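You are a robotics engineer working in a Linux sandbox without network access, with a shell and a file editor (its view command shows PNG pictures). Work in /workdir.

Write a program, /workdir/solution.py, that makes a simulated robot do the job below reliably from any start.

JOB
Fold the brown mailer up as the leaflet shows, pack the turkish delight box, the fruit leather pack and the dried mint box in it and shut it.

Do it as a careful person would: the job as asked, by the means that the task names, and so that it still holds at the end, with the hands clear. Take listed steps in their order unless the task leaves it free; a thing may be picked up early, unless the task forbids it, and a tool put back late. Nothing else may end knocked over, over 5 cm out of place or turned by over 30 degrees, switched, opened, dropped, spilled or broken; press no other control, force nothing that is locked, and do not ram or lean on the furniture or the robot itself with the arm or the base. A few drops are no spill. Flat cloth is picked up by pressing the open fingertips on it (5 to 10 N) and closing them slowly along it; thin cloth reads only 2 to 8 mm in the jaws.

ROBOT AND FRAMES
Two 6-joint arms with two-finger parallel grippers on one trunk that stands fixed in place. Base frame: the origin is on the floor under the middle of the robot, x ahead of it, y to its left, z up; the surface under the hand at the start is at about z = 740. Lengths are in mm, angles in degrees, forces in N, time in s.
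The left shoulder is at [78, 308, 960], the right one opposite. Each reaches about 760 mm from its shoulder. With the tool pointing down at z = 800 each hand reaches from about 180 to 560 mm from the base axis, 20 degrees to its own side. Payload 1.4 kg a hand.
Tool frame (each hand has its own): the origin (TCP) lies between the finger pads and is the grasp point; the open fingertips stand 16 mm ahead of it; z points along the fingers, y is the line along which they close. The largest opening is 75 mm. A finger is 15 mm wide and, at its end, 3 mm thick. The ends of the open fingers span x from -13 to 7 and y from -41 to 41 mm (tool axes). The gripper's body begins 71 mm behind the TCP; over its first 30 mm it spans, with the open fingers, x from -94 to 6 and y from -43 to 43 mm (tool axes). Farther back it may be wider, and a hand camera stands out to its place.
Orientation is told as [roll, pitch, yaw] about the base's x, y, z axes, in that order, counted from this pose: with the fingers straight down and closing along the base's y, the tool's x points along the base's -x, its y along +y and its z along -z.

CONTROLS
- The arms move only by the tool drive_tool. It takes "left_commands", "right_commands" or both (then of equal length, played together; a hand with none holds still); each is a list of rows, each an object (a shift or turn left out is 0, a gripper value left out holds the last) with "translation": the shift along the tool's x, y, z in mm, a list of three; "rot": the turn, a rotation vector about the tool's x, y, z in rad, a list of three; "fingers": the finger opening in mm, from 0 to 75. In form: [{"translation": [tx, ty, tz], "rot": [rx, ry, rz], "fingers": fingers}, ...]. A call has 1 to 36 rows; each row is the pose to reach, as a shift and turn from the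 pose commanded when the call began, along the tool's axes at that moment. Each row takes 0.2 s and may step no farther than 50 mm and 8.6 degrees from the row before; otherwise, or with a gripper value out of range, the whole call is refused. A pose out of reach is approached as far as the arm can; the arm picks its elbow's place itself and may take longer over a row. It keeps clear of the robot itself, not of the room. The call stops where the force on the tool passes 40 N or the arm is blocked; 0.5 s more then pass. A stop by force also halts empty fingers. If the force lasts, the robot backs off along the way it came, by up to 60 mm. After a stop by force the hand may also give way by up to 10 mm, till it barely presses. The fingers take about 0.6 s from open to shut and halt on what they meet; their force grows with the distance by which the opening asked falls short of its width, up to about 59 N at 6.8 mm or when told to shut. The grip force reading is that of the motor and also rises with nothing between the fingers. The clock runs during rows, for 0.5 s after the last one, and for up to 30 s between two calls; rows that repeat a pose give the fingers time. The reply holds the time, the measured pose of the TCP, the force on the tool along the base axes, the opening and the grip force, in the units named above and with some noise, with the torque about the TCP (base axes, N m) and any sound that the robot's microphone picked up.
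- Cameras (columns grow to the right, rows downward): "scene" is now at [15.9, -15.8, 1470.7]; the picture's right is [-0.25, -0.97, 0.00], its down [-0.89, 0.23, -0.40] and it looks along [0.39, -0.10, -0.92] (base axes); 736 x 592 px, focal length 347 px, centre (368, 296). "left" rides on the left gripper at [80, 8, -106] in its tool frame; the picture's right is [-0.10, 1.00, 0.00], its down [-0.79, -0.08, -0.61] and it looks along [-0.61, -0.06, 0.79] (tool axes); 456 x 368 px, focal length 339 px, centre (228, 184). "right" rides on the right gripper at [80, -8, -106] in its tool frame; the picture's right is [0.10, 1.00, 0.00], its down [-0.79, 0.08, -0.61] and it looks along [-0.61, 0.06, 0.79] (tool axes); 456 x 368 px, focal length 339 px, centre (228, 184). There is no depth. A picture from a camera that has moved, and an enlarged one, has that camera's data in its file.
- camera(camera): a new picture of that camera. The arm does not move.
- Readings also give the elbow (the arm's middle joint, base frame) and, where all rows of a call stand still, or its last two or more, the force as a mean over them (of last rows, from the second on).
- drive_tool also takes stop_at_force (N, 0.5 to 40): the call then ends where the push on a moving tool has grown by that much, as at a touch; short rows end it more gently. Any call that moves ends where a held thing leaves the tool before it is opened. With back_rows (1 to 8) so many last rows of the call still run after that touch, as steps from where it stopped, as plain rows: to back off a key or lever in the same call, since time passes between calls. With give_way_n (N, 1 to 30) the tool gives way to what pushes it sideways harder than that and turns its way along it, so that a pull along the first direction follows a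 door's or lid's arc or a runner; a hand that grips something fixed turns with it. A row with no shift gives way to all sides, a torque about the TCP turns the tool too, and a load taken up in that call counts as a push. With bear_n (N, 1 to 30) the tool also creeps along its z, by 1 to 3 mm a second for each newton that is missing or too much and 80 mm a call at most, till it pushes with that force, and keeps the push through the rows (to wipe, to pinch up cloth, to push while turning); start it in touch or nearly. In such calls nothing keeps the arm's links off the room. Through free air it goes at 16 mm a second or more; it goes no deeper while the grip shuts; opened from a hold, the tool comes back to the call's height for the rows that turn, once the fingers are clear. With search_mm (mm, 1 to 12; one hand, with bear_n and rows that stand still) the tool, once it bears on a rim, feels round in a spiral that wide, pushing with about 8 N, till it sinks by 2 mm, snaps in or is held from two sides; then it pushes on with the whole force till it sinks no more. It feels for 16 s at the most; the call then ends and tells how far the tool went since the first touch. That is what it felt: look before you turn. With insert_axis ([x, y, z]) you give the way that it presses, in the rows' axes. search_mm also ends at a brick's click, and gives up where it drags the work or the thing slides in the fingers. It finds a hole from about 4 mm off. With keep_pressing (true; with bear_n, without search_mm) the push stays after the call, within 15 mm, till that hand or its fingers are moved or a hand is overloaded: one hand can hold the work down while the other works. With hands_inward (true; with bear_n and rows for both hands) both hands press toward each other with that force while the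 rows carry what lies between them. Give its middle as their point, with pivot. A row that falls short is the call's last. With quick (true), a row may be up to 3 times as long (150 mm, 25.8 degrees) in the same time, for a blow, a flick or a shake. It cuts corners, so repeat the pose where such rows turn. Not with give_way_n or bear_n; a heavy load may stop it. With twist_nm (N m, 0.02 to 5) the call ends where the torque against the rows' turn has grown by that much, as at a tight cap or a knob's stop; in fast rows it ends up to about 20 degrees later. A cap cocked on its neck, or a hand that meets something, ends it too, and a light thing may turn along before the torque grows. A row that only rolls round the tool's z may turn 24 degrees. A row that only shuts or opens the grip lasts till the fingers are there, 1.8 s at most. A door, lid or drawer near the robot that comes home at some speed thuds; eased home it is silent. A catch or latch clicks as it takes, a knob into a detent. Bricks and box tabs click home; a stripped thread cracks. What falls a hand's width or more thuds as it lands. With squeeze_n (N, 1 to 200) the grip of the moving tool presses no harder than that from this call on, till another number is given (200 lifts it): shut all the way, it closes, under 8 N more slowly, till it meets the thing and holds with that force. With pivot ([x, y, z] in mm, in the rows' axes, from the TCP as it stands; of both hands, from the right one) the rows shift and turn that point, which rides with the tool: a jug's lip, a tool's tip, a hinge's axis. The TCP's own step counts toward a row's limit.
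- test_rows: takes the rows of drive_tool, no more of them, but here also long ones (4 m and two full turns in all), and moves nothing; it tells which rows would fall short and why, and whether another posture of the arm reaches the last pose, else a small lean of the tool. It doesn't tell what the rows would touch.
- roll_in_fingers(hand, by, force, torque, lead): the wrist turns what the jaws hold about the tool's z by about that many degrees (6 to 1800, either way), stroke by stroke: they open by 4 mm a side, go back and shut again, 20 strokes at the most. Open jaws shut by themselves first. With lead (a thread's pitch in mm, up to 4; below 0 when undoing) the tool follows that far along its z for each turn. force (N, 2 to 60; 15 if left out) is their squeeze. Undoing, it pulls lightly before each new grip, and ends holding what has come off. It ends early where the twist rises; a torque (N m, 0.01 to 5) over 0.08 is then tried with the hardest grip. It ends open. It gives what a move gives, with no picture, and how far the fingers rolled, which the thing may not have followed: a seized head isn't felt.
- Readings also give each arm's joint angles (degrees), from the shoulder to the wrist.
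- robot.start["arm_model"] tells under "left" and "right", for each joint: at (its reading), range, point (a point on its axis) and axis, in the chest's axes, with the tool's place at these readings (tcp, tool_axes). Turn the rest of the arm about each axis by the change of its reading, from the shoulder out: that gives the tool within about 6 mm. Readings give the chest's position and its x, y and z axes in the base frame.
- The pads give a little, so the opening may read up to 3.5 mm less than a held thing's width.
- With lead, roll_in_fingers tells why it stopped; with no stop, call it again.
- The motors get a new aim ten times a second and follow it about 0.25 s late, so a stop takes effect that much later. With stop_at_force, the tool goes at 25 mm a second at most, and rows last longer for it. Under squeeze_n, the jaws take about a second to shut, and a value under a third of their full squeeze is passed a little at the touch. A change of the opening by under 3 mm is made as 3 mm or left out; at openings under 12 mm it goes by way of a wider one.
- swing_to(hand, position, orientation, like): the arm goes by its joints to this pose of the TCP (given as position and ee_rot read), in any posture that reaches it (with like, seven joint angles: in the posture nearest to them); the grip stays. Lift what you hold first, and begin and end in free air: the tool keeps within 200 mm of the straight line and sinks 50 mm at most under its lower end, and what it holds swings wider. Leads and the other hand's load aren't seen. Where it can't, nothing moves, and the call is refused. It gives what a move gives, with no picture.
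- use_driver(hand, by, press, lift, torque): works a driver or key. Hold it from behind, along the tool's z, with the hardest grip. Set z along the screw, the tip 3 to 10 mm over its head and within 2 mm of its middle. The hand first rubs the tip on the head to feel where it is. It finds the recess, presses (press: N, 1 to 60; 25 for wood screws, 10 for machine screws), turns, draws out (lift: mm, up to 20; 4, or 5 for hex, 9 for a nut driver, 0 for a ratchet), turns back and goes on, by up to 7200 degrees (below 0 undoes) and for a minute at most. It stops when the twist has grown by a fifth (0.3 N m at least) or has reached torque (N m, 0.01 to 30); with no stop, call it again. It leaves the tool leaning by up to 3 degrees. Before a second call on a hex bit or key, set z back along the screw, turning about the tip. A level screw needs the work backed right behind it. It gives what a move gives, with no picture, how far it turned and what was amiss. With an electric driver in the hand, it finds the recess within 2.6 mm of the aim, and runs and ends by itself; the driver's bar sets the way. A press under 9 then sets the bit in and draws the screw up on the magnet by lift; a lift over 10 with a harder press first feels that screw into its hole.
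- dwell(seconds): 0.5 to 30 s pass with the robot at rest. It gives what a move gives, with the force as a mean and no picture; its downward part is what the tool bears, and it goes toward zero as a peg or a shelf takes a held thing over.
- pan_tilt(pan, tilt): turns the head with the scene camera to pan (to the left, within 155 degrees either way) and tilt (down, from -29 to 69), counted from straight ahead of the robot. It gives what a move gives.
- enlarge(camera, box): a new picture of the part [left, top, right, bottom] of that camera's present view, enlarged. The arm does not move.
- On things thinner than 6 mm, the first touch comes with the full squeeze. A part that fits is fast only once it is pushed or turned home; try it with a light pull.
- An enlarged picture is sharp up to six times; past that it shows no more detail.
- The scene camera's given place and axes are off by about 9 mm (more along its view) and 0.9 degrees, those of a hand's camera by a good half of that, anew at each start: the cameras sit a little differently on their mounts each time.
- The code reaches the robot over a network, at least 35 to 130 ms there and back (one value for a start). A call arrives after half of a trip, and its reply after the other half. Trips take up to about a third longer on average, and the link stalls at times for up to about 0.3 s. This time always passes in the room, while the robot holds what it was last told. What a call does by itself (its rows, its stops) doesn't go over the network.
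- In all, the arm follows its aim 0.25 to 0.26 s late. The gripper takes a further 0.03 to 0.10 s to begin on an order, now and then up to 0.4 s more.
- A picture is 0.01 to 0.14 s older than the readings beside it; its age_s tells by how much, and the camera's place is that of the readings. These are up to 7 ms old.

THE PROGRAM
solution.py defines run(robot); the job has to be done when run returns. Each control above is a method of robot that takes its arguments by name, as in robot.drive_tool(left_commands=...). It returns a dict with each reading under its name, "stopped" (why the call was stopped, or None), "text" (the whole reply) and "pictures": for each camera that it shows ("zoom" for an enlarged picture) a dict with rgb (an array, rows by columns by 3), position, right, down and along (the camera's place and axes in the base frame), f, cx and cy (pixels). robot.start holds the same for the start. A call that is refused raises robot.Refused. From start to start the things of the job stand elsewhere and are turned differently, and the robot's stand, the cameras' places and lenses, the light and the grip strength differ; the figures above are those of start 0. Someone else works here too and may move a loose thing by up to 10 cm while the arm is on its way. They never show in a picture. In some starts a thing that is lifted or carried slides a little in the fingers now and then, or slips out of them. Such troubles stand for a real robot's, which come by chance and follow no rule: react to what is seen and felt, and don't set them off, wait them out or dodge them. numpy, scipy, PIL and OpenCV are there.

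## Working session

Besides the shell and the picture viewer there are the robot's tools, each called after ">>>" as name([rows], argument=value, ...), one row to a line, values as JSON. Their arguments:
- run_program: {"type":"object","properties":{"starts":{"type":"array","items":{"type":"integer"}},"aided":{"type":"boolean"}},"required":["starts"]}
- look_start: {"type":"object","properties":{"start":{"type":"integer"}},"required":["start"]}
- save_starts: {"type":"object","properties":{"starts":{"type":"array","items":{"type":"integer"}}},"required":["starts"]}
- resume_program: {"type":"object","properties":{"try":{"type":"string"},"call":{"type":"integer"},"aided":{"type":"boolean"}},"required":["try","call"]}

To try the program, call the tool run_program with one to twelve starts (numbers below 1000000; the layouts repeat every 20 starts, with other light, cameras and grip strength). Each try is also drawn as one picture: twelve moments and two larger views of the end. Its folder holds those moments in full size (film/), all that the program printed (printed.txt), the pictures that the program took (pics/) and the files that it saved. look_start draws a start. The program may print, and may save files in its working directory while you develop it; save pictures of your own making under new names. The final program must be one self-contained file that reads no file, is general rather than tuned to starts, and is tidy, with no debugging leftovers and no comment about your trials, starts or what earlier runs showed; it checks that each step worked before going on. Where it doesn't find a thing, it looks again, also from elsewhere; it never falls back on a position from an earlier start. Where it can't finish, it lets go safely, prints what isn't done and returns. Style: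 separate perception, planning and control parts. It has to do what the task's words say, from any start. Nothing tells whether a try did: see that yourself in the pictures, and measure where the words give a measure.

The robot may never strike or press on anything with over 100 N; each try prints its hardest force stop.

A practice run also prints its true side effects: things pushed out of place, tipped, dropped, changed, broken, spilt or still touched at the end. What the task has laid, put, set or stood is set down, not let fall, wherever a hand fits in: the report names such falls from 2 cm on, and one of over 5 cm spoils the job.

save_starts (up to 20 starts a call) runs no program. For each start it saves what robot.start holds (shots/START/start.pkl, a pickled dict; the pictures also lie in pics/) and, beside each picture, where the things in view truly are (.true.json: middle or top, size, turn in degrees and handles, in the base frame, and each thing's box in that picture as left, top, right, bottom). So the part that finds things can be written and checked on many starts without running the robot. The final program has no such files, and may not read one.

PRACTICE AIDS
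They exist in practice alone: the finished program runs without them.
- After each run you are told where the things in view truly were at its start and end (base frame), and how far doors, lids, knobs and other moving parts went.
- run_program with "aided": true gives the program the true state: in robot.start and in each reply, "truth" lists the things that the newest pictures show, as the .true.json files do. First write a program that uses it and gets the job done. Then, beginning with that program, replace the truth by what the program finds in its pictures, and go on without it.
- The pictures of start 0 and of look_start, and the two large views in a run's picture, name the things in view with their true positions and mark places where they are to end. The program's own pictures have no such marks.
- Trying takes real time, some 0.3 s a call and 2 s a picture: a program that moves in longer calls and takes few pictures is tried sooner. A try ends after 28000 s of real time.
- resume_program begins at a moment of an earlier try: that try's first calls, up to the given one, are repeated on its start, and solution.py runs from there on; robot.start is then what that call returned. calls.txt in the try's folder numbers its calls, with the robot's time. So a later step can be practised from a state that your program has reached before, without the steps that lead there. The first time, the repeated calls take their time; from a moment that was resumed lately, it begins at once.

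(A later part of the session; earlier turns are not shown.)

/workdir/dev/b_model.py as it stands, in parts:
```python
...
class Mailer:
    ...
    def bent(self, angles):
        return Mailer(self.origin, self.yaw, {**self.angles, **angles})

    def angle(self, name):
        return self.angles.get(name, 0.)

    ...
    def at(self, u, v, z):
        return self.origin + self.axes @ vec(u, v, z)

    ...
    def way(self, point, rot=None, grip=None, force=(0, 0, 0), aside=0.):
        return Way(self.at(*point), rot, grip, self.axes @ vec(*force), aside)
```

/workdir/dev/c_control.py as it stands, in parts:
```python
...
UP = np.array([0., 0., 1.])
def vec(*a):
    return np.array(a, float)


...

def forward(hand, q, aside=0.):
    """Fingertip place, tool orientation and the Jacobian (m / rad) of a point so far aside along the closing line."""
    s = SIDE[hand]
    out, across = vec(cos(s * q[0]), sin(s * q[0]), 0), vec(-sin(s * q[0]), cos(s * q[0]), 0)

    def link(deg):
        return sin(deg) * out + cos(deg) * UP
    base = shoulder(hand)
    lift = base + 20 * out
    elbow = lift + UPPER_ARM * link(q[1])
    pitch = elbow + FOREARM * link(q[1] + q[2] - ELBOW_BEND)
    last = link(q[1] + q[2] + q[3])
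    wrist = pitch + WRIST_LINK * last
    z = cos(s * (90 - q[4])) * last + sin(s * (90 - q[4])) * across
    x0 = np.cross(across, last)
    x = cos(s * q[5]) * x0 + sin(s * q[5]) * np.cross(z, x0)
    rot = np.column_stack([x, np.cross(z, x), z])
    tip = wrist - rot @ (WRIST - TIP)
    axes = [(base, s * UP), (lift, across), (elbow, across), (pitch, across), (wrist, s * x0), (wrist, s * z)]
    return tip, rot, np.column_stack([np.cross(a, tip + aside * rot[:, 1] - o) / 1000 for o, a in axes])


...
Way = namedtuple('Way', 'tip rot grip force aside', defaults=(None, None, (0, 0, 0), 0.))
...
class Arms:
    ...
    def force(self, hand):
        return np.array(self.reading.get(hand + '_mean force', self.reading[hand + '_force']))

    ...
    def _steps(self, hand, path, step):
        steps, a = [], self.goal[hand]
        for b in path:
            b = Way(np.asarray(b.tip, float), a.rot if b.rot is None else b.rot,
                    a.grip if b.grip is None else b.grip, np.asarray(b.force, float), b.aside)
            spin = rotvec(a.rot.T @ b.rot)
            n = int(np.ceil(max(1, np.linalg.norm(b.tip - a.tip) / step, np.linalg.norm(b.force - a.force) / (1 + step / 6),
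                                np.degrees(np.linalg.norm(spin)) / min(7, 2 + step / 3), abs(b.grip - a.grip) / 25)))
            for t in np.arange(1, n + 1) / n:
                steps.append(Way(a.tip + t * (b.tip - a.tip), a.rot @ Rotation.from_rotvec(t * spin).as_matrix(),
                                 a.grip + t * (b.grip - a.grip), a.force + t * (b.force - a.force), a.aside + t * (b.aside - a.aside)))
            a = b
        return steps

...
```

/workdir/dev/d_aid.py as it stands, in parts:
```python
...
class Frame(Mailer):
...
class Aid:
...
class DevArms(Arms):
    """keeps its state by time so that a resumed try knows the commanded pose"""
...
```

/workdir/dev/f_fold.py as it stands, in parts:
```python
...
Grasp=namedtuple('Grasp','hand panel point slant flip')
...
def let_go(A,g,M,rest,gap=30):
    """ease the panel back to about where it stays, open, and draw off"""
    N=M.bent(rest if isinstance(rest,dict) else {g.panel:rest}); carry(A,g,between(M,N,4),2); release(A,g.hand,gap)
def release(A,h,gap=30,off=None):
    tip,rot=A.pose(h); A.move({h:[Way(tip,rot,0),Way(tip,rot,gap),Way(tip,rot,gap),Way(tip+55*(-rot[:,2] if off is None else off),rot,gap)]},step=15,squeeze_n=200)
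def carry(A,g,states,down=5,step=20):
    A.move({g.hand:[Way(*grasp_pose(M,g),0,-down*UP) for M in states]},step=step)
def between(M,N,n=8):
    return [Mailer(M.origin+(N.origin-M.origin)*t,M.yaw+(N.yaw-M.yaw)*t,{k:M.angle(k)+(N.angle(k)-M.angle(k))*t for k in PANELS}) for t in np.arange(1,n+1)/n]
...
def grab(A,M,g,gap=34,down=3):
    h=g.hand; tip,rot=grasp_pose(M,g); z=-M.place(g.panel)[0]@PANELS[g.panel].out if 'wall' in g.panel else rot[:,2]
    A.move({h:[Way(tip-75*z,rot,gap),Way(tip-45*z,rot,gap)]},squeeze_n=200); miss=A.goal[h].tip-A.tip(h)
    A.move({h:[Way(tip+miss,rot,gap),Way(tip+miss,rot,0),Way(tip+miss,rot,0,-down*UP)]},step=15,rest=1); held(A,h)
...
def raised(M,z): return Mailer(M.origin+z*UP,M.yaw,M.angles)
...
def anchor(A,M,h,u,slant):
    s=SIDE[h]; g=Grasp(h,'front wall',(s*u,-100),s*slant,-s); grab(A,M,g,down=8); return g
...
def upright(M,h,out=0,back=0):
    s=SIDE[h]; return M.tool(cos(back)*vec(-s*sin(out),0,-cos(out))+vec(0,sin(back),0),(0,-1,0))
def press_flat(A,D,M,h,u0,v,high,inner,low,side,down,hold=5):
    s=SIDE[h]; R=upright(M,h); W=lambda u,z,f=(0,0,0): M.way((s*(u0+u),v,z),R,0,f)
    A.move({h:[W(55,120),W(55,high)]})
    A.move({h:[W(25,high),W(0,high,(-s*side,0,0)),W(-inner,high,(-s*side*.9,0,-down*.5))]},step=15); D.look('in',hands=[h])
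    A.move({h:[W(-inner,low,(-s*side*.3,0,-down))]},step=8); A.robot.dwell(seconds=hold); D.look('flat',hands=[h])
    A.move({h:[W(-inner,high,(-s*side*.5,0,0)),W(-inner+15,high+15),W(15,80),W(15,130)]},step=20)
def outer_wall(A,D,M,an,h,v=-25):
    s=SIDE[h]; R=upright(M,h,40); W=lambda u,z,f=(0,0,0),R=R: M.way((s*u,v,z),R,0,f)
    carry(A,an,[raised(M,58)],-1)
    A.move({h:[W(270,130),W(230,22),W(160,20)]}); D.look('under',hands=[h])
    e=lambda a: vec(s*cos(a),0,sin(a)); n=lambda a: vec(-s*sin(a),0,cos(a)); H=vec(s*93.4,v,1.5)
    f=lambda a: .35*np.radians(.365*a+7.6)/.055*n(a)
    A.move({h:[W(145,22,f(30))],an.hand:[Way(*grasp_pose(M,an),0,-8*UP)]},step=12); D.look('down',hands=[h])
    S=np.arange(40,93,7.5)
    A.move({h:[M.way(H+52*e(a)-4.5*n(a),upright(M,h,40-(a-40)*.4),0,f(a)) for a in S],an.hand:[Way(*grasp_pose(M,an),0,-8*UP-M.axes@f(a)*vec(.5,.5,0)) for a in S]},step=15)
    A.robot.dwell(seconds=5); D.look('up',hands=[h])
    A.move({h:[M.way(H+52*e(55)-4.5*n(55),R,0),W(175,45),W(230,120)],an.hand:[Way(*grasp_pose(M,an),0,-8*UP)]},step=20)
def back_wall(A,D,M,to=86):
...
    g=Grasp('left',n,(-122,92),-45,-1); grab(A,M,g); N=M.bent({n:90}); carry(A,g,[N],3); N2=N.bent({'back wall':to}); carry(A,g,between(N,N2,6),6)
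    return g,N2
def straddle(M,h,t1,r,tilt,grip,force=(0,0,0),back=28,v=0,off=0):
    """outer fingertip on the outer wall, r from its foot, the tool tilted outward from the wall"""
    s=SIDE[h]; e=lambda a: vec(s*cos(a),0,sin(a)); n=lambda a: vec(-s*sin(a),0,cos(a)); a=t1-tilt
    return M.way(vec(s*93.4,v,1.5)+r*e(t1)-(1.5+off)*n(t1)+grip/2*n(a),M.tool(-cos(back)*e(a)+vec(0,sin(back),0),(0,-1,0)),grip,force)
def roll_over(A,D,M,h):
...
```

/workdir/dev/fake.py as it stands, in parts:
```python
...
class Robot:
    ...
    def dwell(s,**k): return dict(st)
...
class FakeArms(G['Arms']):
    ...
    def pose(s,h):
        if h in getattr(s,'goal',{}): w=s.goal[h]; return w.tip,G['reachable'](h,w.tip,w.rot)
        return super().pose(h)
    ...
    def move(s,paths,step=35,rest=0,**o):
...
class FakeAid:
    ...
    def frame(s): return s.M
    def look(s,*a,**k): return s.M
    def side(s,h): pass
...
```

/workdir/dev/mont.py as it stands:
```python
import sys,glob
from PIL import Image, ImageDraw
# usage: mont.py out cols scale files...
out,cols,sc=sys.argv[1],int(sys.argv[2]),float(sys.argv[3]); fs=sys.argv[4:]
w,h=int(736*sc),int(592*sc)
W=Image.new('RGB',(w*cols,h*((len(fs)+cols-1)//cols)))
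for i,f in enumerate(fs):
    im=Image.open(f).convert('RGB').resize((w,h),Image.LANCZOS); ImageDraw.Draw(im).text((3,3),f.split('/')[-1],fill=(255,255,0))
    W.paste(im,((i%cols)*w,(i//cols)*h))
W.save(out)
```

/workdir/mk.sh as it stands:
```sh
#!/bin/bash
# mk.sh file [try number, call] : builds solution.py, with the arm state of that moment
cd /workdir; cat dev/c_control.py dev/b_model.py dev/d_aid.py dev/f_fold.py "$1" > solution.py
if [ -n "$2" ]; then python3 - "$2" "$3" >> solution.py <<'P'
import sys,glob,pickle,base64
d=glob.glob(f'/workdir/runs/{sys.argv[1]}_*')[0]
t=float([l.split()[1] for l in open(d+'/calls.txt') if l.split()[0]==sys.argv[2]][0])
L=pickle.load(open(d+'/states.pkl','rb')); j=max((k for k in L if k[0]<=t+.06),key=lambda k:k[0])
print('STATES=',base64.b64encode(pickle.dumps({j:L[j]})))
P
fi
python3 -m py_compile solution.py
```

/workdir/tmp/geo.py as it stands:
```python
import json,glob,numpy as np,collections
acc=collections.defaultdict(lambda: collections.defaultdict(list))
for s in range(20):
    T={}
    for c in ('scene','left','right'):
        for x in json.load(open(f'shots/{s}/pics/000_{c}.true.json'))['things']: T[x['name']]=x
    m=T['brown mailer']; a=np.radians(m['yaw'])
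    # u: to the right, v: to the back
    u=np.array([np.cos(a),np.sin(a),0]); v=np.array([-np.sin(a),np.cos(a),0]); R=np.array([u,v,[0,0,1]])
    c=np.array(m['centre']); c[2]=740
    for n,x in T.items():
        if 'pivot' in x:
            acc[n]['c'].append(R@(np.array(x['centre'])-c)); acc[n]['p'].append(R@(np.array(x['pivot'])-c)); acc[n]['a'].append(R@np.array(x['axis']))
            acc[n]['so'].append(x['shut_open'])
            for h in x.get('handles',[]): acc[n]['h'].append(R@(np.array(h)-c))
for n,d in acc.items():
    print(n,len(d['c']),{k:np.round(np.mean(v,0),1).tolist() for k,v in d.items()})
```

```bash
cd /workdir
python3 - <<'E'
s=open('dev/f_fold.py').read()
i=s.index('def back_wall'); j=s.index('def straddle')
s=s[:i]+'''def pin(A,M,h,u,v,R,force=6):
    z=M.axes.T@R[:,2]; P=vec(u,v,3)
    A.move({h:[M.way(P-130*z,R,0),M.way(P-20*z)]}); A.move({h:[M.way(P),M.way(P,force=(0,0,-force))]},step=10)
    return lambda: A.move({h:[M.way(P),M.way(P-130*z)]})
def back_wall(A,D,M,to=86):
    n='left back ear'; g=Grasp('left',n,(-122,92),-9,-1)
    unpin=pin(A,M,'right',25,0,upright(M,'right',12,12))
    grab(A,M,g); N=M.bent({n:90}); carry(A,g,[N],3); N2=N.bent({'back wall':68}); carry(A,g,between(N,N2,6),4); A.robot.dwell(seconds=5); D.look('back 1',hands=['left'])
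    let_go(A,g,N2,{'back wall':35,n:M.angle(n)},30); M=D.look('free',hands=[])
    g=Grasp('left',n,(-122,92),-45,-1); grab(A,M.bent({n:max(80,M.angle(n))}),g); unpin(); A.move({'right':[M.way((200,-30,190),upright(M,'right',30,28))]})
    N=M.bent({n:90}); carry(A,g,[N],3); N2=N.bent({'back wall':to}); carry(A,g,between(N,N2,6),6)
    return g,N2
'''+s[j:]
s=s.replace("f=lambda a: .35*np.radians(.365*a+7.6)/.055*n(a)","f=lambda a: .2*np.radians(.365*a+7.6)/.055*n(a)")
open('dev/f_fold.py','w').write(s)
E
cat > dev/x.py <<'E'
def run(robot):
    A=DevArms(robot); D=Aid(robot,A); M=D.frame()
    an=anchor(A,M,'left',48,40); G=Frame(362,-10,-90,M.angles); carry(A,an,between(raised(M,8),raised(G,8),3),1); carry(A,an,[G],8)
    M=D.look('moved',hands=[])
    press_flat(A,D,M,'right',90,84,30,27,22,1.2,1.5); M=D.look('free',hands=[])
    press_flat(A,D,M,'right',165,0,42,38,22,1.2,1.5); M=D.look('free',hands=[])
    outer_wall(A,D,M,an,'right'); M=D.look('free',hands=[])
    release(A,'left',off=UP); A.move({'left':[M.way((-60,-40,130)),M.way((-110,80,130),upright(M,'left'))]}); M=D.look('free',hands=[])
    g,N=back_wall(A,D,M); M=D.look('held',hands=['left'])
    roll_over(A,D,M,'right')
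E
./mk.sh dev/x.py 037 200; python3 dev/fake.py 362 -10 -90 "{'front wall':86,'left back ear':70,'right outer wall':50}" 2>&1 | tail
```

```text
move 28 grab:436 left leans 46
move 29 grab:437 left leans 38
move 32 carry:429 left leans 34
move 33 carry:429 left leans 29
dry run done
```

>>> resume_program(try="037_start7", call=200, aided=true)

```text
start 7: the program ran to its end; ended at 464 s after 70 calls; force stops 0; side effects: parcel left back ear is still touched; parcel right side is still touched; parcel right inner is still touched; picture: runs/042_start7/film.png
truly, at the start (base frame, mm): brown mailer middle [322.0, -32.0, 741.0], turned -76.0 degrees; turkish delight box middle [512.0, 265.0, 751.0], turned 23.0 degrees; brown mailer inside top [326.0, -31.0, 743.0], turned -76.0 degrees; fruit leather pack middle [563.0, 176.0, 749.0], turned 8.0 degrees; dried mint box middle [366.0, 329.0, 749.0], turned 113.0 degrees; brown mailer right outer wall middle [352.0, -155.0, 741.0], turned to -0.0 degrees (shut 90.0, open 0.0); brown mailer front wall middle [236.0, -53.0, 741.0], turned to 0.0 degrees (shut 90.0, open 0.0); brown mailer back wall middle [409.0, -11.0, 741.0], turned to -0.0 degrees (shut 90.0, open 0.0); brown mailer right front ear middle [265.0, -165.0, 741.0], turned to -0.0 degrees (shut 90.0, open 0.0); brown mailer right back ear middle [435.0, -123.0, 741.0], turned to 0.0 degrees (shut 90.0, open 0.0); brown mailer right wall top middle [361.0, -189.0, 741.0], turned to 0.0 degrees (shut 90.0, open 0.0); brown mailer right inner wall middle [369.0, -224.0, 741.0], turned to 0.0 degrees (shut 90.0, open 0.0); brown mailer left outer wall middle [293.0, 90.0, 741.0], turned to -0.0 degrees (shut 90.0, open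 0.0); brown mailer left inner wall middle [276.0, 159.0, 741.0], turned to 0.0 degrees (shut 90.0, open 0.0); brown mailer left front ear middle [210.0, 59.0, 741.0], turned to -0.0 degrees (shut 90.0, open 0.0); brown mailer left back ear middle [380.0, 100.0, 741.0], turned to 0.0 degrees (shut 90.0, open 0.0)
truly, at the end (base frame, mm): brown mailer middle [354.0, 8.0, 742.0], turned -83.0 degrees; turkish delight box middle [511.0, 266.0, 751.0], turned 23.0 degrees; brown mailer inside top [358.0, 8.0, 743.0], turned -83.0 degrees; fruit leather pack middle [568.0, 221.0, 749.0], turned 1.0 degrees; dried mint box middle [366.0, 329.0, 749.0], turned 113.0 degrees; brown mailer right inner wall middle [364.0, -78.0, 779.0], turned to 125.1 degrees (shut 90.0, open 0.0); brown mailer right outer wall middle [365.0, -84.0, 774.0], turned to 90.5 degrees (shut 90.0, open 0.0); brown mailer right wall top middle [364.0, -81.0, 809.0], turned to 52.5 degrees (shut 90.0, open 0.0); brown mailer left back ear middle [377.0, 102.0, 775.0], turned to 87.4 degrees (shut 90.0, open 0.0); brown mailer right front ear middle [331.0, -85.0, 774.0], turned to 90.0 degrees (shut 90.0, open 0.0); brown mailer left front ear middle [309.0, 97.0, 774.0], turned to 82.4 degrees (shut 90.0, open 0.0); brown mailer left outer wall middle [339.0, 133.0, 742.0], turned to 0.2 degrees (shut 90.0, open 0.0); brown mailer left wall top middle [334.0, 169.0, 742.0], turned to 3.1 degrees (shut 90.0, open 0.0); brown mailer left lid wing middle [408.0, 121.0, 861.0], turned to 1.3 degrees (shut 90.0, open 0.0); brown mailer left inner wall middle [332.0, 192.0, 767.0], turned to 48.2 degrees (shut 90.0, open 0.0); brown mailer back wall middle [413.0, 15.0, 774.0], turned to 84.9 degrees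 (shut 90.0, open 0.0)
truly, parts that move: brown mailer right outer wall turns from 90 (shut) to 0 (open) degrees: -0 at the start, -0 to 90.5 on the way, 90.5 at the end; brown mailer front wall turns from 90 (shut) to 0 (open) degrees: 0 at the start, 0 to 89.2 on the way, 86.7 at the end; brown mailer back wall turns from 90 (shut) to 0 (open) degrees: -0 at the start, -0.1 to 84.9 on the way, 84.9 at the end; brown mailer right front ear turns from 90 (shut) to 0 (open) degrees: -0 at the start, -0 to 90 on the way, 90 at the end; brown mailer right back ear turns from 90 (shut) to 0 (open) degrees: 0 at the start, 0 to 149.9 on the way, 90 at the end; brown mailer right wall top turns from 90 (shut) to 0 (open) degrees: 0 at the start, 0 to 52.5 on the way, 52.5 at the end; brown mailer right inner wall turns from 90 (shut) to 0 (open) degrees: 0 at the start, 0 to 147.6 on the way, 125.1 at the end; brown mailer left outer wall turns from 90 (shut) to 0 (open) degrees: -0 at the start, -0 to 0.6 on the way, 0.2 at the end
=6 rwt=13 | [358.0, -5.0, 742.0] -89.0 0 | r:[126.2  -2.6  40.7] e[-0.8 -2.6 -1.3] w0.0 F[-1.   0.2  0.2]
[flat] F=87 lbe=70 lfe=82 liw=48 lwt=3 rbe=88 rfe=77 riw=148 rwt=12 | [358.0, -5.0, 742.0] -89.0 0 | r:[123.7  -2.8  20.8] e[-3.3 -2.8 -1.2] w0.0 F[ 0.1  0.2 -0.1]
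[free] F=87 lbe=70 lfe=82 liw=48 lwt=3 rfe=77 riw=86 row=1 rwt=4 | [358.0, -5.0, 742.0] -89.0 0 |
[under] F=76 lbe=70 lfe=82 liw=48 lwt=3 rbe=88 rfe=77 riw=86 row=1 rwt=4 | [359.0, -8.0, 795.0] -88.0 11 | r:[154.  -27.8  22.4] e[-2.5  0.9  2.4] w0.0 F[ 1.1 -0.1  0.2]
[down] F=88 lbe=70 lfe=82 liw=48 lwt=3 rbe=88 rfe=78 riw=86 row=25 rwt=5 | [352.0, 2.0, 742.0] -87.0 0 | r:[152.1 -23.9  20.7] e[ 0.7  0.6 -1.3] w0.0 F[ 0.2 -0.2  3.2]
[up] F=89 lbe=70 lfe=82 liw=48 lwt=3 rbe=88 rfe=89 riw=86 row=88 rwt=5 | [353.0, 2.0, 742.0] -87.0 0 | r:[ 96.1 -22.4  55.5] e[-5.9  1.3  1.8] w0.0 F[-1.4  0.1  0.5]
[free] F=89 lbe=70 lfe=82 liw=48 lwt=3 rfe=86 riw=86 row=48 rwt=5 | [353.0, 2.0, 742.0] -87.0 0 |
[free] lbe=70 lfe=82 liw=48 llw=1 lwt=3 rfe=86 riw=86 row=48 rwt=5 | [353.0, 2.0, 742.0] -87.0 0 |
[back 1] B=69 F=87 lbe=90 lfe=82 liw=48 llw=1 lwt=3 rbe=88 rfe=86 row=46 | [354.0, 3.0, 741.0] -87.0 0 | l:[-85.5  34.9  47.8] e[ 3.5 -4.2  1.4] w2.2 F[ 0.2  5.  -7.9]
[free] B=33 F=87 lbe=69 lfe=82 liw=48 rbe=88 rfe=86 riw=87 row=46 rwt=5 | [354.0, 3.0, 741.0] -87.0 0 |
[held] B=84 F=87 lbe=87 lfe=82 liw=48 llw=1 lwt=3 riw=85 rwt=4 | [354.0, 5.0, 742.0] -83.0 0 | l:[-85.7  28.8  35.9] e[ 0.2 -4.2 -3.2] w2.2 F[-0.8 -0.1 -4.1]
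[near] B=84 lbe=87 lfe=82 liw=48 llw=1 lwt=3 rfe=86 riw=85 row=45 rwt=4 | [354.0, 5.0, 741.0] -83.0 0 | r:[159.2  -1.8  81.5] e[-2.7 -1.8 -0.9] w54.0 F[ 2.  -0.2  1.8]
[on] lbe=87 lfe=82 liw=48 llw=1 lwt=3 rbe=88 rfe=86 riw=85 row=47 rwt=4 | [354.0, 5.0, 741.0] -83.0 0 | r:[120.  -2.  61.] e[-0.4 -2.   1.3] w50.0 F[-0.2 -0.3 -0.1]
[up] lbe=87 lfe=82 llw=1 lwt=3 rbe=90 rfe=90 riw=87 rlw=1 row=90 rwt=4 | [354.0, 5.0, 741.0] -83.0 0 | r:[69.2 -0.4 65.5] e[-3.1 -0.4  3.5] w50.2 F[-2.8  1.2 -1.8]
[down] lbe=88 lfe=82 liw=48 llw=1 lwt=3 rbe=89 rfe=89 riw=131 row=89 rwt=8 | [354.0, 8.0, 741.0] -83.0 0 | r:[75.   1.9 42.5] e[-5.9  2.3  5.8] w33.8 F[-2.4  1.6 -4.2]
[ten] lbe=88 lfe=82 liw=48 llw=1 lwt=3 rbe=90 rfe=90 riw=132 row=90 rwt=32 | [353.0, 8.0, 742.0] -83.0 0 | r:[84.8  5.  38.3] e[-5.2  4.4  6.8] w17.0 F[ 0.4  1.4 -3.4]
[shut] lbe=87 lfe=82 liw=48 llw=1 lwt=3 rbe=90 rfe=90 riw=126 row=90 rwt=52 | [354.0, 8.0, 742.0] -83.0 0 | r:[88.6  3.8 38.1] e[-4.2  4.2  6.6] w9.2 F[ 0.   0.8 -3.3]
```

```bash
cd /workdir
grep '>>' runs/042_start7/printed.txt; tail -3 runs/042_start7/calls.txt; cat > dev/x.py <<'E'
def run(robot):
    A=DevArms(robot); D=Aid(robot,A); M=D.frame(); h='right'
    tip,rot=A.pose(h); G=lambda: print('    grip',A.reading['right_gripper_force'],A.force(h))
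    for f in (0,10,20,30):
        A.move({h:[Way(tip,rot,0,-f*UP)]},step=15,rest=2); D.look(f,hands=[h]); G()
    for q in (30,20,12,6):
        A.move({h:[Way(A.tip(h),rot,0,-30*UP)]},step=15,rest=3,squeeze_n=q); D.look(('q',q),hands=[h]); G()
    D.side(h)
    tip,rot=A.pose(h); A.move({h:[Way(tip,rot,0),Way(tip,rot,30)]},step=15,squeeze_n=200); D.look('open',hands=[h]); D.side(h)
E
./mk.sh dev/x.py 042 270
```

```text
268 463.3 s drive_tool
269 463.4 s enlarge
270 463.5 s enlarge
```

>>> resume_program(try="042_start7", call=270, aided=true)

```text
start 7: the program crashed; ended at 469 s after 8 calls; force stops 0; side effects: parcel left back ear is still touched; parcel right side is still touched; parcel right inner is still touched; picture: runs/043_start7/film.png
truly, at the start (base frame, mm): brown mailer middle [322.0, -32.0, 741.0], turned -76.0 degrees; turkish delight box middle [512.0, 265.0, 751.0], turned 23.0 degrees; brown mailer inside top [326.0, -31.0, 743.0], turned -76.0 degrees; fruit leather pack middle [563.0, 176.0, 749.0], turned 8.0 degrees; dried mint box middle [366.0, 329.0, 749.0], turned 113.0 degrees; brown mailer right outer wall middle [352.0, -155.0, 741.0], turned to -0.0 degrees (shut 90.0, open 0.0); brown mailer front wall middle [236.0, -53.0, 741.0], turned to 0.0 degrees (shut 90.0, open 0.0); brown mailer back wall middle [409.0, -11.0, 741.0], turned to -0.0 degrees (shut 90.0, open 0.0); brown mailer right front ear middle [265.0, -165.0, 741.0], turned to -0.0 degrees (shut 90.0, open 0.0); brown mailer right back ear middle [435.0, -123.0, 741.0], turned to 0.0 degrees (shut 90.0, open 0.0); brown mailer right wall top middle [361.0, -189.0, 741.0], turned to 0.0 degrees (shut 90.0, open 0.0); brown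 mailer right inner wall middle [369.0, -224.0, 741.0], turned to 0.0 degrees (shut 90.0, open 0.0); brown mailer left outer wall middle [293.0, 90.0, 741.0], turned to -0.0 degrees (shut 90.0, open 0.0); brown mailer left inner wall middle [276.0, 159.0, 741.0], turned to 0.0 degrees (shut 90.0, open 0.0); brown mailer left front ear middle [210.0, 59.0, 741.0], turned to -0.0 degrees (shut 90.0, open 0.0); brown mailer left back ear middle [380.0, 100.0, 741.0], turned to 0.0 degrees (shut 90.0, open 0.0)
truly, at the end (base frame, mm): brown mailer middle [353.0, 6.0, 742.0], turned -83.0 degrees; turkish delight box middle [511.0, 266.0, 751.0], turned 23.0 degrees; brown mailer inside top [357.0, 7.0, 743.0], turned -83.0 degrees; fruit leather pack middle [568.0, 221.0, 749.0], turned 1.0 degrees; dried mint box middle [366.0, 329.0, 749.0], turned 113.0 degrees; brown mailer right inner wall middle [364.0, -80.0, 778.0], turned to 121.5 degrees (shut 90.0, open 0.0); brown mailer right outer wall middle [365.0, -86.0, 774.0], turned to 90.4 degrees (shut 90.0, open 0.0); brown mailer right wall top middle [365.0, -83.0, 808.0], turned to 57.9 degrees (shut 90.0, open 0.0); brown mailer left back ear middle [376.0, 101.0, 775.0], turned to 86.7 degrees (shut 90.0, open 0.0); brown mailer right front ear middle [331.0, -87.0, 774.0], turned to 89.9 degrees (shut 90.0, open 0.0); brown mailer left front ear middle [308.0, 94.0, 774.0], turned to 82.4 degrees (shut 90.0, open 0.0); brown mailer left outer wall middle [337.0, 131.0, 742.0], turned to 0.2 degrees (shut 90.0, open 0.0); brown mailer left wall top middle [333.0, 167.0, 742.0], turned to 3.1 degrees (shut 90.0, open 0.0); brown mailer left lid wing middle [407.0, 120.0, 861.0], turned to 1.3 degrees (shut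 90.0, open 0.0); brown mailer left inner wall middle [330.0, 190.0, 767.0], turned to 48.2 degrees (shut 90.0, open 0.0); brown mailer back wall middle [412.0, 14.0, 774.0], turned to 84.8 degrees (shut 90.0, open 0.0)
truly, parts that move: brown mailer right outer wall turns from 90 (shut) to 0 (open) degrees: -0 at the start, -0 to 90.5 on the way, 90.4 at the end; brown mailer front wall turns from 90 (shut) to 0 (open) degrees: 0 at the start, 0 to 89.2 on the way, 86.7 at the end; brown mailer back wall turns from 90 (shut) to 0 (open) degrees: -0 at the start, -0.1 to 84.8 on the way, 84.8 at the end; brown mailer right front ear turns from 90 (shut) to 0 (open) degrees: -0 at the start, -0 to 90 on the way, 89.9 at the end; brown mailer right back ear turns from 90 (shut) to 0 (open) degrees: 0 at the start, 0 to 149.9 on the way, 89.9 at the end; brown mailer right wall top turns from 90 (shut) to 0 (open) degrees: 0 at the start, 0 to 57.9 on the way, 57.9 at the end; brown mailer right inner wall turns from 90 (shut) to 0 (open) degrees: 0 at the start, 0 to 147.6 on the way, 121.5 at the end; brown mailer left outer wall turns from 90 (shut) to 0 (open) degrees: -0 at the start, -0 to 0.6 on the way, 0.2 at the end
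state 463.3 463.5 0.3
[0] lbe=87 lfe=82 liw=48 llw=1 lwt=3 rbe=90 rfe=90 riw=123 row=90 rwt=56 | [353.0, 6.0, 742.0] -83.0 0 | r:[87.5  5.4 38.4] e[ 0.6 -0.   0.3] w8.1 F[-0.7  0.3 -1.5]
    grip 43.9 [ 0.7  1.3 -2.3]
[10] lbe=87 lfe=82 liw=48 llw=1 lwt=3 rbe=90 rfe=90 riw=122 row=90 rwt=57 | [353.0, 6.0, 742.0] -83.0 0 | r:[88.1  3.8 36.9] e[ 1.2 -1.6 -1.1] w8.1 F[ -0.6   0.1 -10.8]
    grip 42.9 [-0.1  1.3  7.6]
[20] lbe=87 lfe=82 liw=48 llw=1 lwt=3 rbe=90 rfe=90 riw=122 row=90 rwt=58 | [353.0, 6.0, 742.0] -83.0 0 | r:[89.2  0.7 35.2] e[ 2.3 -4.7 -2.8] w8.1 F[ -0.5   0.2 -20.7]
    grip 43.0 [ 1.7  2.  15.3]
!!! None ["right hand out of reach, approached as far as the arm can: row 1 (row 1: the arm would meet the robot's body; short by 5.0 mm and 1.0 degrees)", "right joints allow a turn about the tool's z of: [0.0, -150.0]"]
Traceback (most recent call last):
  File "solution.py", line 524, in run
    A.move({h:[Way(tip,rot,0,-f*UP)]},step=15,rest=2); D.look(f,hands=[h]); G()
    ~~~~~~^^^^^^^^^^^^^^^^^^^^^^^^^^^^^^^^^^^^^^^^^^^
  File "solution.py", line 209, in move
    self.after(ends)
    ~~~~~~~~~~^^^^^^
  File "solution.py", line 337, in after
    super().after(ends)
    ~~~~~~~~~~~~~^^^^^^
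  File "solution.py", line 218, in after
    raise Failure('stopped')
<run_path>.Failure: stopped
```

```bash
cd /workdir; cat > dev/x.py <<'E'
def run(robot):
    A=DevArms(robot); D=Aid(robot,A); M=D.frame(); h='right'
    tip,rot=A.pose(h); G=lambda: print('    grip',A.reading['right_gripper_force'],A.force(h))
    A.move({h:[Way(tip,rot,0,-20*UP)]},step=15,rest=2); D.look(20,hands=[h]); G()
    for q in (25,16,12,8):
        A.move({h:[A.goal[h]]},step=15,rest=4,squeeze_n=q); D.look(('q',q),hands=[h]); G()
    D.side(h)
    tip,rot=A.pose(h); A.move({h:[Way(tip,rot,0),Way(tip,rot,30)]},step=15,squeeze_n=200); D.look('open',hands=[h]); D.side(h)
E
./mk.sh dev/x.py 042 270
```

```text
(no output)
```

>>> resume_program(try="042_start7", call=270, aided=true)

```text
start 7: the program ran to its end; ended at 476 s after 15 calls; force stops 0; side effects: parcel left back ear is still touched; parcel right inner is still touched; picture: runs/044_start7/film.png
truly, at the start (base frame, mm): brown mailer middle [322.0, -32.0, 741.0], turned -76.0 degrees; turkish delight box middle [512.0, 265.0, 751.0], turned 23.0 degrees; brown mailer inside top [326.0, -31.0, 743.0], turned -76.0 degrees; fruit leather pack middle [563.0, 176.0, 749.0], turned 8.0 degrees; dried mint box middle [366.0, 329.0, 749.0], turned 113.0 degrees; brown mailer right outer wall middle [352.0, -155.0, 741.0], turned to -0.0 degrees (shut 90.0, open 0.0); brown mailer front wall middle [236.0, -53.0, 741.0], turned to 0.0 degrees (shut 90.0, open 0.0); brown mailer back wall middle [409.0, -11.0, 741.0], turned to -0.0 degrees (shut 90.0, open 0.0); brown mailer right front ear middle [265.0, -165.0, 741.0], turned to -0.0 degrees (shut 90.0, open 0.0); brown mailer right back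 ear middle [435.0, -123.0, 741.0], turned to 0.0 degrees (shut 90.0, open 0.0); brown mailer right wall top middle [361.0, -189.0, 741.0], turned to 0.0 degrees (shut 90.0, open 0.0); brown mailer right inner wall middle [369.0, -224.0, 741.0], turned to 0.0 degrees (shut 90.0, open 0.0); brown mailer left outer wall middle [293.0, 90.0, 741.0], turned to -0.0 degrees (shut 90.0, open 0.0); brown mailer left inner wall middle [276.0, 159.0, 741.0], turned to 0.0 degrees (shut 90.0, open 0.0); brown mailer left front ear middle [210.0, 59.0, 741.0], turned to -0.0 degrees (shut 90.0, open 0.0); brown mailer left back ear middle [380.0, 100.0, 741.0], turned to 0.0 degrees (shut 90.0, open 0.0)
truly, at the end (base frame, mm): brown mailer middle [353.0, 7.0, 741.0], turned -83.0 degrees; turkish delight box middle [511.0, 266.0, 751.0], turned 23.0 degrees; brown mailer inside top [357.0, 8.0, 743.0], turned -83.0 degrees; fruit leather pack middle [568.0, 221.0, 749.0], turned 1.0 degrees; dried mint box middle [366.0, 329.0, 749.0], turned 113.0 degrees; brown mailer right inner wall middle [363.0, -70.0, 782.0], turned to 114.8 degrees (shut 90.0, open 0.0); brown mailer right outer wall middle [365.0, -86.0, 774.0], turned to 89.0 degrees (shut 90.0, open 0.0); brown mailer left back ear middle [376.0, 102.0, 775.0], turned to 87.2 degrees (shut 90.0, open 0.0); brown mailer right wall top middle [365.0, -84.0, 809.0], turned to 44.2 degrees (shut 90.0, open 0.0); brown mailer right front ear middle [331.0, -86.0, 774.0], turned to 89.4 degrees (shut 90.0, open 0.0); brown mailer right back ear middle [398.0, -78.0, 775.0], turned to 89.4 degrees (shut 90.0, open 0.0); brown mailer left front ear middle [309.0, 96.0, 774.0], turned to 82.4 degrees (shut 90.0, open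 0.0); brown mailer left outer wall middle [338.0, 132.0, 742.0], turned to 0.2 degrees (shut 90.0, open 0.0); brown mailer left wall top middle [334.0, 168.0, 742.0], turned to 3.1 degrees (shut 90.0, open 0.0); brown mailer left lid wing middle [407.0, 120.0, 861.0], turned to 1.3 degrees (shut 90.0, open 0.0); brown mailer left inner wall middle [331.0, 191.0, 767.0], turned to 48.2 degrees (shut 90.0, open 0.0)
truly, parts that move: brown mailer right outer wall turns from 90 (shut) to 0 (open) degrees: -0 at the start, -0 to 90.5 on the way, 89 at the end; brown mailer front wall turns from 90 (shut) to 0 (open) degrees: 0 at the start, 0 to 0 on the way, 0 at the end; brown mailer back wall turns from 90 (shut) to 0 (open) degrees: -0 at the start, -0 to 84.9 on the way, 84.8 at the end; brown mailer right front ear turns from 90 (shut) to 0 (open) degrees: -0 at the start, -0 to 90 on the way, 89.4 at the end; brown mailer right back ear turns from 90 (shut) to 0 (open) degrees: 0 at the start, 0 to 89.4 on the way, 89.4 at the end; brown mailer right wall top turns from 90 (shut) to 0 (open) degrees: 0 at the start, 0 to 60.6 on the way, 44.2 at the end; brown mailer right inner wall turns from 90 (shut) to 0 (open) degrees: 0 at the start, 0 to 125.3 on the way, 114.8 at the end; brown mailer left outer wall turns from 90 (shut) to 0 (open) degrees: -0 at the start, -0 to 0.2 on the way, 0.2 at the end
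state 463.3 463.5 0.4
[20] B=85 lbe=87 lfe=82 liw=48 llw=1 lwt=3 rfe=90 riw=122 row=90 rwt=58 | [354.0, 7.0, 742.0] -83.0 0 | r:[88.8 -0.1 35.2] e[ 1.  -4.4 -3. ] w8.4 F[ -0.3  -0.  -20.1]
    grip 43.4 [ 0.8  2.3 14.4]
[('q', 25)] B=85 lbe=87 lfe=82 liw=48 llw=1 lwt=3 rfe=90 riw=121 row=90 rwt=59 | [354.0, 7.0, 742.0] -83.0 0 | r:[88.7 -0.2 35. ] e[ 0.9 -4.5 -3.2] w8.4 F[ -0.2   0.1 -20.1]
    grip 28.5 [ 0.6  1.3 14.7]
[('q', 16)] B=85 lbe=87 lfe=82 liw=48 llw=1 lwt=3 rfe=90 riw=120 row=90 rwt=60 | [353.0, 7.0, 742.0] -83.0 0 | r:[89.   0.8 34.9] e[ 1.  -4.5 -3.3] w8.6 F[ -0.2   0.  -20.1]
    grip 17.7 [ 0.5  1.  14.7]
[('q', 12)] B=85 lbe=87 lfe=82 liw=48 llw=1 lwt=3 rfe=90 riw=119 row=90 rwt=60 | [353.0, 7.0, 741.0] -83.0 0 | r:[89.2  1.  34.8] e[ 1.2 -4.4 -3.4] w8.9 F[ -0.2  -0.1 -19.8]
    grip 11.3 [ 1.1  1.3 14.6]
[('q', 8)] B=85 lbe=87 lfe=82 liw=48 llw=1 lwt=3 rfe=90 riw=119 row=90 rwt=60 | [353.0, 7.0, 741.0] -83.0 0 | r:[89.1  1.  34.8] e[ 1.2 -4.4 -3.4] w8.9 F[ -0.2  -0.2 -19.7]
    grip 12.5 [ 1.1  1.2 15. ]
[open] B=85 lbe=87 lfe=82 liw=48 llw=1 lwt=3 rfe=89 riw=115 row=89 rwt=44 | [353.0, 7.0, 741.0] -83.0 0 | r:[85.   2.  36.4] e[-4.1  1.   1.6] w30.5 F[ 0.5 -0.1 -0.3]
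```

```bash
cd /workdir; cat dev/shape.py; python3 - <<'E'
from PIL import Image
a=Image.open('runs/040_start7/pics/301_zoom.png').crop((520,130,736,450)).resize((648,960),Image.LANCZOS)
a=a.point(lambda v:min(255,int(255*(v/255)**.55)))
a.save('tmp/a.png')
E
```

```text
exec(open('/workdir/dev/c_control.py').read())
from scipy.spatial import cKDTree
def _box(x0,x1,y0,y1,z0,z1,d=8):
    g=[np.linspace(a,b,max(2,int((b-a)/d)+1)) for a,b in ((x0,x1),(y0,y1),(z0,z1))]
    P=np.stack(np.meshgrid(*g,indexing='ij'),-1).reshape(-1,3)
    k=(P[:,0]==x0)|(P[:,0]==x1)|(P[:,1]==y0)|(P[:,1]==y1)|(P[:,2]==z0)|(P[:,2]==z1)
    return P[k]
def _cyl(a,b,r,d=9):
    L=np.linalg.norm(b-a); e=(b-a)/L; p=unit(np.cross(e,[.3,.5,.81])); q=np.cross(e,p); out=[]
    for t in np.linspace(0,L,int(L/d)+2):
        for rr in ((r,r*.6,r*.2) if t in (0,L) else (r,)):
            an=np.linspace(0,2*np.pi,max(3,int(2*np.pi*rr/d)),endpoint=False)
            out.append(a+t*e+rr*(np.outer(np.cos(an),p)+np.outer(np.sin(an),q)))
    return np.vstack(out)
def fingers(grip=0):
    out=[]
    for z in np.r_[np.arange(16,-20,-3),np.arange(-20,-72,-6)]:
        d=16-z; x0=np.interp(d,[0,10,30,87],[-5,-11,-28,-84]); th=np.interp(d,[0,40,87],[3,13,38])
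        for x in np.linspace(x0,6,max(3,int((6-x0)/5))):
            for s in (-1,1):
                out+=[(x,s*(grip/2+th),z)]+([(x,s*grip/2,z)] if grip else [])
        for y in np.linspace(0,th,max(2,int(th/5)+1))[:-1]:
            for s in (-1,1): out+=[(x0,s*(grip/2+y),z),(6,s*(grip/2+y),z)]
    return np.array(out)
PLATE=_box(-94,6,-43,43,-92,-71); CYL=_cyl(vec(-44,0,-92),vec(-44,0,-195),29)
def parts(hand,tip,rot,grip=0):
    s=SIDE[hand]; q=inverse(hand,tip,rot); tcp=tip-rot@TIP; T=lambda P: tcp+P@rot.T
    out,across=vec(cos(s*q[0]),sin(s*q[0]),0),vec(-sin(s*q[0]),cos(s*q[0]),0)
    link=lambda d: sin(d)*out+cos(d)*UP
    elbow=shoulder(hand)+20*out+UPPER_ARM*link(q[1]); pitch=elbow+FOREARM*link(q[1]+q[2]-ELBOW_BEND); last=link(q[1]+q[2]+q[3]); wrist=pitch+WRIST_LINK*last; x0=np.cross(across,last)
    cy=-8*s
    return {'fing':T(fingers(grip)),'plate':T(PLATE),'cyl':T(CYL),'cam':T(np.vstack([_box(72,98,cy-13,cy+13,-128,-102),_cyl(vec(-15,cy,-130),vec(80,cy,-118),6)])),
      'j5':_cyl(wrist-25*x0,wrist-80*x0,31),'j4':_cyl(pitch-35*across,pitch+35*across,33),'fore':_cyl(pitch,elbow,32,14)}
def gap(a,b):
    best=(1e9,)
    for n,P in a.items():
        t=cKDTree(P)
        for m,Q in b.items():
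            d=t.query(Q,distance_upper_bound=min(best[0],200))[0].min()
            if d<best[0]: best=(d,n,m)
    return best
```

View /workdir/tmp/a.png

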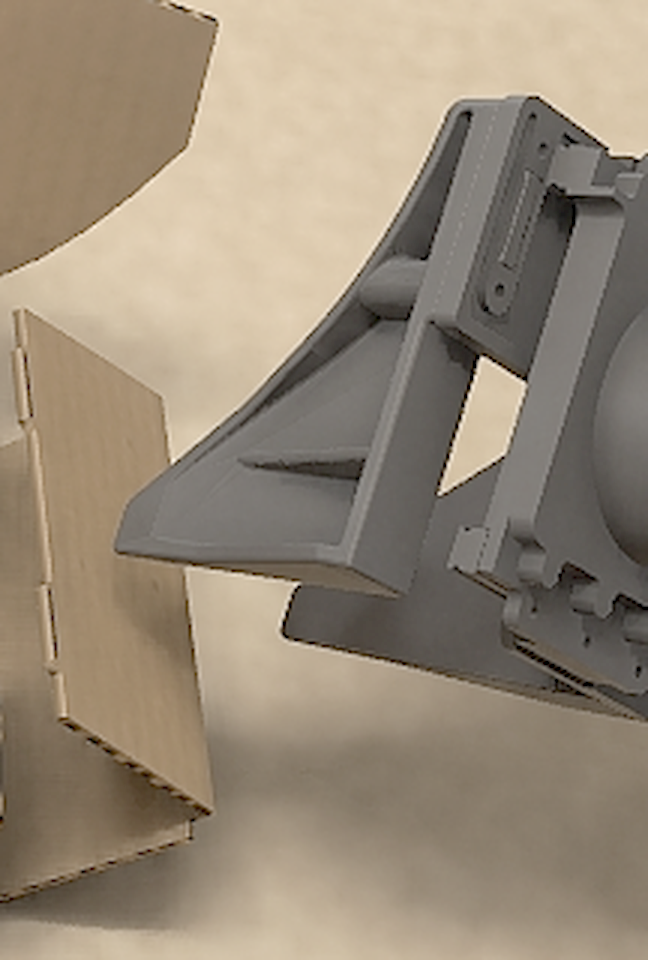

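```bash
cd /workdir; python3 - <<'E'
s=open('dev/c_control.py').read()
s=s.replace("tip + aside * rot[:, 1] - o)","tip + rot @ _point(aside) - o)")
s=s.replace("def forward(hand","def _point(a):\n    return vec(0, a, 0) if np.ndim(a) == 0 else a\n\n\ndef forward(hand")
s=s.replace("a.aside + t * (b.aside - a.aside)","_point(a.aside) + t * (_point(b.aside) - _point(a.aside))")
open('dev/c_control.py','w').write(s)
E
cat > dev/x.py <<'E'
def run(robot):
    A=DevArms(robot); D=Aid(robot,A); M=D.frame(); h='right'; s=1; PALM=vec(6,0,-87)
    def W(z,grip,f=0,back=52,v=-30):
        R=upright(M,h,0,back); return Way(M.at(s*90,v,z)-R@PALM,R,grip,-f*UP,PALM)
    tip,rot=A.pose(h); A.move({h:[Way(tip,rot,0),Way(tip,rot,15)]},step=15)
    A.move({h:[W(88,15),W(80,15)]},step=10); D.look('lean',hands=[h]); D.side(h)
    A.move({h:[W(80,0)]},step=10,rest=3,squeeze_n=4); D.look('grip',hands=[h])
    for z,f in ((72,0),(70,8),(69,15),(68,22),(68,28)):
        A.move({h:[W(z,0,f)]},step=10,rest=2); D.look(f,hands=[h]); print('   palm',M.inv(A.tip(h)+A.pose(h)[1]@PALM),A.force(h))
    D.side(h)
    A.move({h:[W(72,0,0),W(72,30,0)]},step=15,squeeze_n=200); D.look('open',hands=[h]); D.side(h)
E
./mk.sh dev/x.py 042 270;  python3 dev/fake.py 354 8 -83 "{'front wall':86,'left back ear':70,'right outer wall':50}"
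```

```text
dry run done
```

>>> resume_program(try="042_start7", call=270, aided=true)

```text
start 7: the program ran to its end; ended at 480 s after 21 calls; force stops 0; side effects: parcel left back ear is still touched; parcel right inner is still touched; parcel right roll is still touched; picture: runs/045_start7/film.png
truly, at the start (base frame, mm): brown mailer middle [322.0, -32.0, 741.0], turned -76.0 degrees; turkish delight box middle [512.0, 265.0, 751.0], turned 23.0 degrees; brown mailer inside top [326.0, -31.0, 743.0], turned -76.0 degrees; fruit leather pack middle [563.0, 176.0, 749.0], turned 8.0 degrees; dried mint box middle [366.0, 329.0, 749.0], turned 113.0 degrees; brown mailer right outer wall middle [352.0, -155.0, 741.0], turned to -0.0 degrees (shut 90.0, open 0.0); brown mailer front wall middle [236.0, -53.0, 741.0], turned to 0.0 degrees (shut 90.0, open 0.0); brown mailer back wall middle [409.0, -11.0, 741.0], turned to -0.0 degrees (shut 90.0, open 0.0); brown mailer right front ear middle [265.0, -165.0, 741.0], turned to -0.0 degrees (shut 90.0, open 0.0); brown mailer right back ear middle [435.0, -123.0, 741.0], turned to 0.0 degrees (shut 90.0, open 0.0); brown mailer right wall top middle [361.0, -189.0, 741.0], turned to 0.0 degrees (shut 90.0, open 0.0); brown mailer right inner wall middle [369.0, -224.0, 741.0], turned to 0.0 degrees (shut 90.0, open 0.0); brown mailer left outer wall middle [293.0, 90.0, 741.0], turned to -0.0 degrees (shut 90.0, open 0.0); brown mailer left inner wall middle [276.0, 159.0, 741.0], turned to 0.0 degrees (shut 90.0, open 0.0); brown mailer left front ear middle [210.0, 59.0, 741.0], turned to -0.0 degrees (shut 90.0, open 0.0); brown mailer left back ear middle [380.0, 100.0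, 741.0], turned to 0.0 degrees (shut 90.0, open 0.0)
truly, at the end (base frame, mm): brown mailer middle [370.0, 8.0, 741.0], turned -76.0 degrees; turkish delight box middle [511.0, 266.0, 751.0], turned 23.0 degrees; brown mailer inside top [374.0, 9.0, 743.0], turned -76.0 degrees; fruit leather pack middle [568.0, 221.0, 749.0], turned 1.0 degrees; dried mint box middle [366.0, 329.0, 749.0], turned 113.0 degrees; brown mailer right inner wall middle [389.0, -69.0, 781.0], turned to 116.0 degrees (shut 90.0, open 0.0); brown mailer right outer wall middle [393.0, -83.0, 774.0], turned to 89.3 degrees (shut 90.0, open 0.0); brown mailer left back ear middle [380.0, 107.0, 775.0], turned to 81.7 degrees (shut 90.0, open 0.0); brown mailer right wall top middle [392.0, -81.0, 809.0], turned to 46.3 degrees (shut 90.0, open 0.0); brown mailer right front ear middle [359.0, -88.0, 774.0], turned to 89.4 degrees (shut 90.0, open 0.0); brown mailer left front ear middle [314.0, 90.0, 774.0], turned to 82.4 degrees (shut 90.0, open 0.0); brown mailer left outer wall middle [339.0, 130.0, 742.0], turned to 0.1 degrees (shut 90.0, open 0.0); brown mailer left wall top middle [330.0, 165.0, 742.0], turned to 3.1 degrees (shut 90.0, open 0.0); brown mailer left lid wing middle [408.0, 127.0, 861.0], turned to 1.3 degrees (shut 90.0, open 0.0); brown mailer left inner wall middle [325.0, 187.0, 767.0], turned to 48.2 degrees (shut 90.0, open 0.0); brown mailer back wall middle [427.0, 22.0, 774.0], turned to 85.1 degrees (shut 90.0, open 0.0)
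truly, parts that move: brown mailer right outer wall turns from 90 (shut) to 0 (open) degrees: -0 at the start, -0 to 90.5 on the way, 89.3 at the end; brown mailer front wall turns from 90 (shut) to 0 (open) degrees: 0 at the start, 0 to 0 on the way, 0 at the end; brown mailer back wall turns from 90 (shut) to 0 (open) degrees: -0 at the start, -0 to 85.1 on the way, 85.1 at the end; brown mailer right front ear turns from 90 (shut) to 0 (open) degrees: -0 at the start, -0 to 90 on the way, 89.4 at the end; brown mailer right back ear turns from 90 (shut) to 0 (open) degrees: 0 at the start, 0 to 0 on the way, 0 at the end; brown mailer right wall top turns from 90 (shut) to 0 (open) degrees: 0 at the start, 0 to 60.6 on the way, 46.3 at the end; brown mailer right inner wall turns from 90 (shut) to 0 (open) degrees: 0 at the start, 0 to 127.4 on the way, 116 at the end; brown mailer left outer wall turns from 90 (shut) to 0 (open) degrees: -0 at the start, -0 to 0.2 on the way, 0.1 at the end
state 463.3 463.5 0.4
[lean] lbe=81 lfe=82 liw=48 llw=1 lwt=3 rfe=90 riw=124 rlw=1 row=90 rwt=49 | [369.0, 6.0, 741.0] -75.0 0 | r:[88.6 11.6 37.6] e[-0.6 -3.7  6.4] w14.3 F[ -2.1  10.3 -14.5]
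[grip] lbe=81 lfe=82 liw=48 llw=1 lwt=3 rfe=90 riw=123 rlw=1 row=90 rwt=50 | [369.0, 6.0, 741.0] -75.0 0 | r:[88.7 12.  36.9] e[-0.5 -3.3  5.8] w14.0 F[ -2.2   9.6 -13.9]
[0] lbe=81 lfe=82 liw=48 llw=1 lwt=3 rfe=90 riw=123 rlw=1 row=90 rwt=52 | [369.0, 6.0, 741.0] -75.0 0 | r:[88.8 15.  32.6] e[-0.4 -0.3  9.5] w14.3 F[ -2.4   9.7 -15.1]
   palm [ 90.  -31.4  79.9] [-4.3 -3.5  8.2]
[8] B=85 lbe=81 lfe=82 liw=48 llw=1 lwt=3 rfe=90 riw=122 row=90 rwt=55 | [369.0, 6.0, 742.0] -75.0 0 | r:[89.3 14.9 28.8] e[ 0.1 -0.4  7.7] w14.3 F[ -2.5   8.8 -22.5]
   palm [ 90.4 -31.4  76.1] [-4.8 -3.5 17. ]
[15] B=85 lbe=81 lfe=82 liw=48 llw=1 lwt=3 rfe=90 riw=121 row=90 rwt=56 | [368.0, 6.0, 742.0] -75.0 0 | r:[89.8 15.  28. ] e[ 0.3 -1.3  7.8] w14.3 F[ -2.6  10.  -30.6]
   palm [ 90.7 -32.1  75.5] [-5.2 -2.8 24.7]
[22] B=85 lbe=81 lfe=82 liw=48 llw=1 lwt=3 rfe=90 riw=120 row=90 rwt=57 | [368.0, 6.0, 742.0] -75.0 0 | r:[91.  11.7 22.2] e[ 1.6 -4.6  3.1] w14.0 F[ -2.5   9.2 -36.6]
   palm [ 91.8 -34.6  70.6] [-6.6 -2.8 31.2]
[28] B=85 lbe=81 lfe=82 liw=48 llw=1 lwt=3 rfe=90 riw=119 row=90 rwt=61 | [368.0, 6.0, 742.0] -75.0 0 | r:[92.7  9.  19.8] e[ 3.2 -7.3  0.7] w14.0 F[ -2.3   9.1 -43.5]
   palm [ 92.8 -37.   68.2] [-6.9 -2.8 36.3]
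[open] B=85 lbe=82 lfe=82 liw=48 llw=1 lwt=3 rfe=89 riw=116 row=89 rwt=46 | [370.0, 8.0, 741.0] -76.0 0 | r:[86.6 18.6 31.7] e[-4.   3.2  8.5] w30.2 F[ -1.5   5.9 -10.4]
```

```bash
cd /workdir; python3 dev/mont.py tmp/a.png 2 0.9 $(ls runs/045_start7/pics/*zoom.png | tail -12 | sed -n '1,2p;8,10p' | head -4); ls runs/045_start7/pics/*zoom.png | tail -12
```

```text
runs/045_start7/pics/320_zoom.png
runs/045_start7/pics/324_zoom.png
runs/045_start7/pics/325_zoom.png
runs/045_start7/pics/327_zoom.png
runs/045_start7/pics/329_zoom.png
runs/045_start7/pics/331_zoom.png
runs/045_start7/pics/333_zoom.png
runs/045_start7/pics/335_zoom.png
runs/045_start7/pics/337_zoom.png
runs/045_start7/pics/338_zoom.png
runs/045_start7/pics/340_zoom.png
runs/045_start7/pics/341_zoom.png
```

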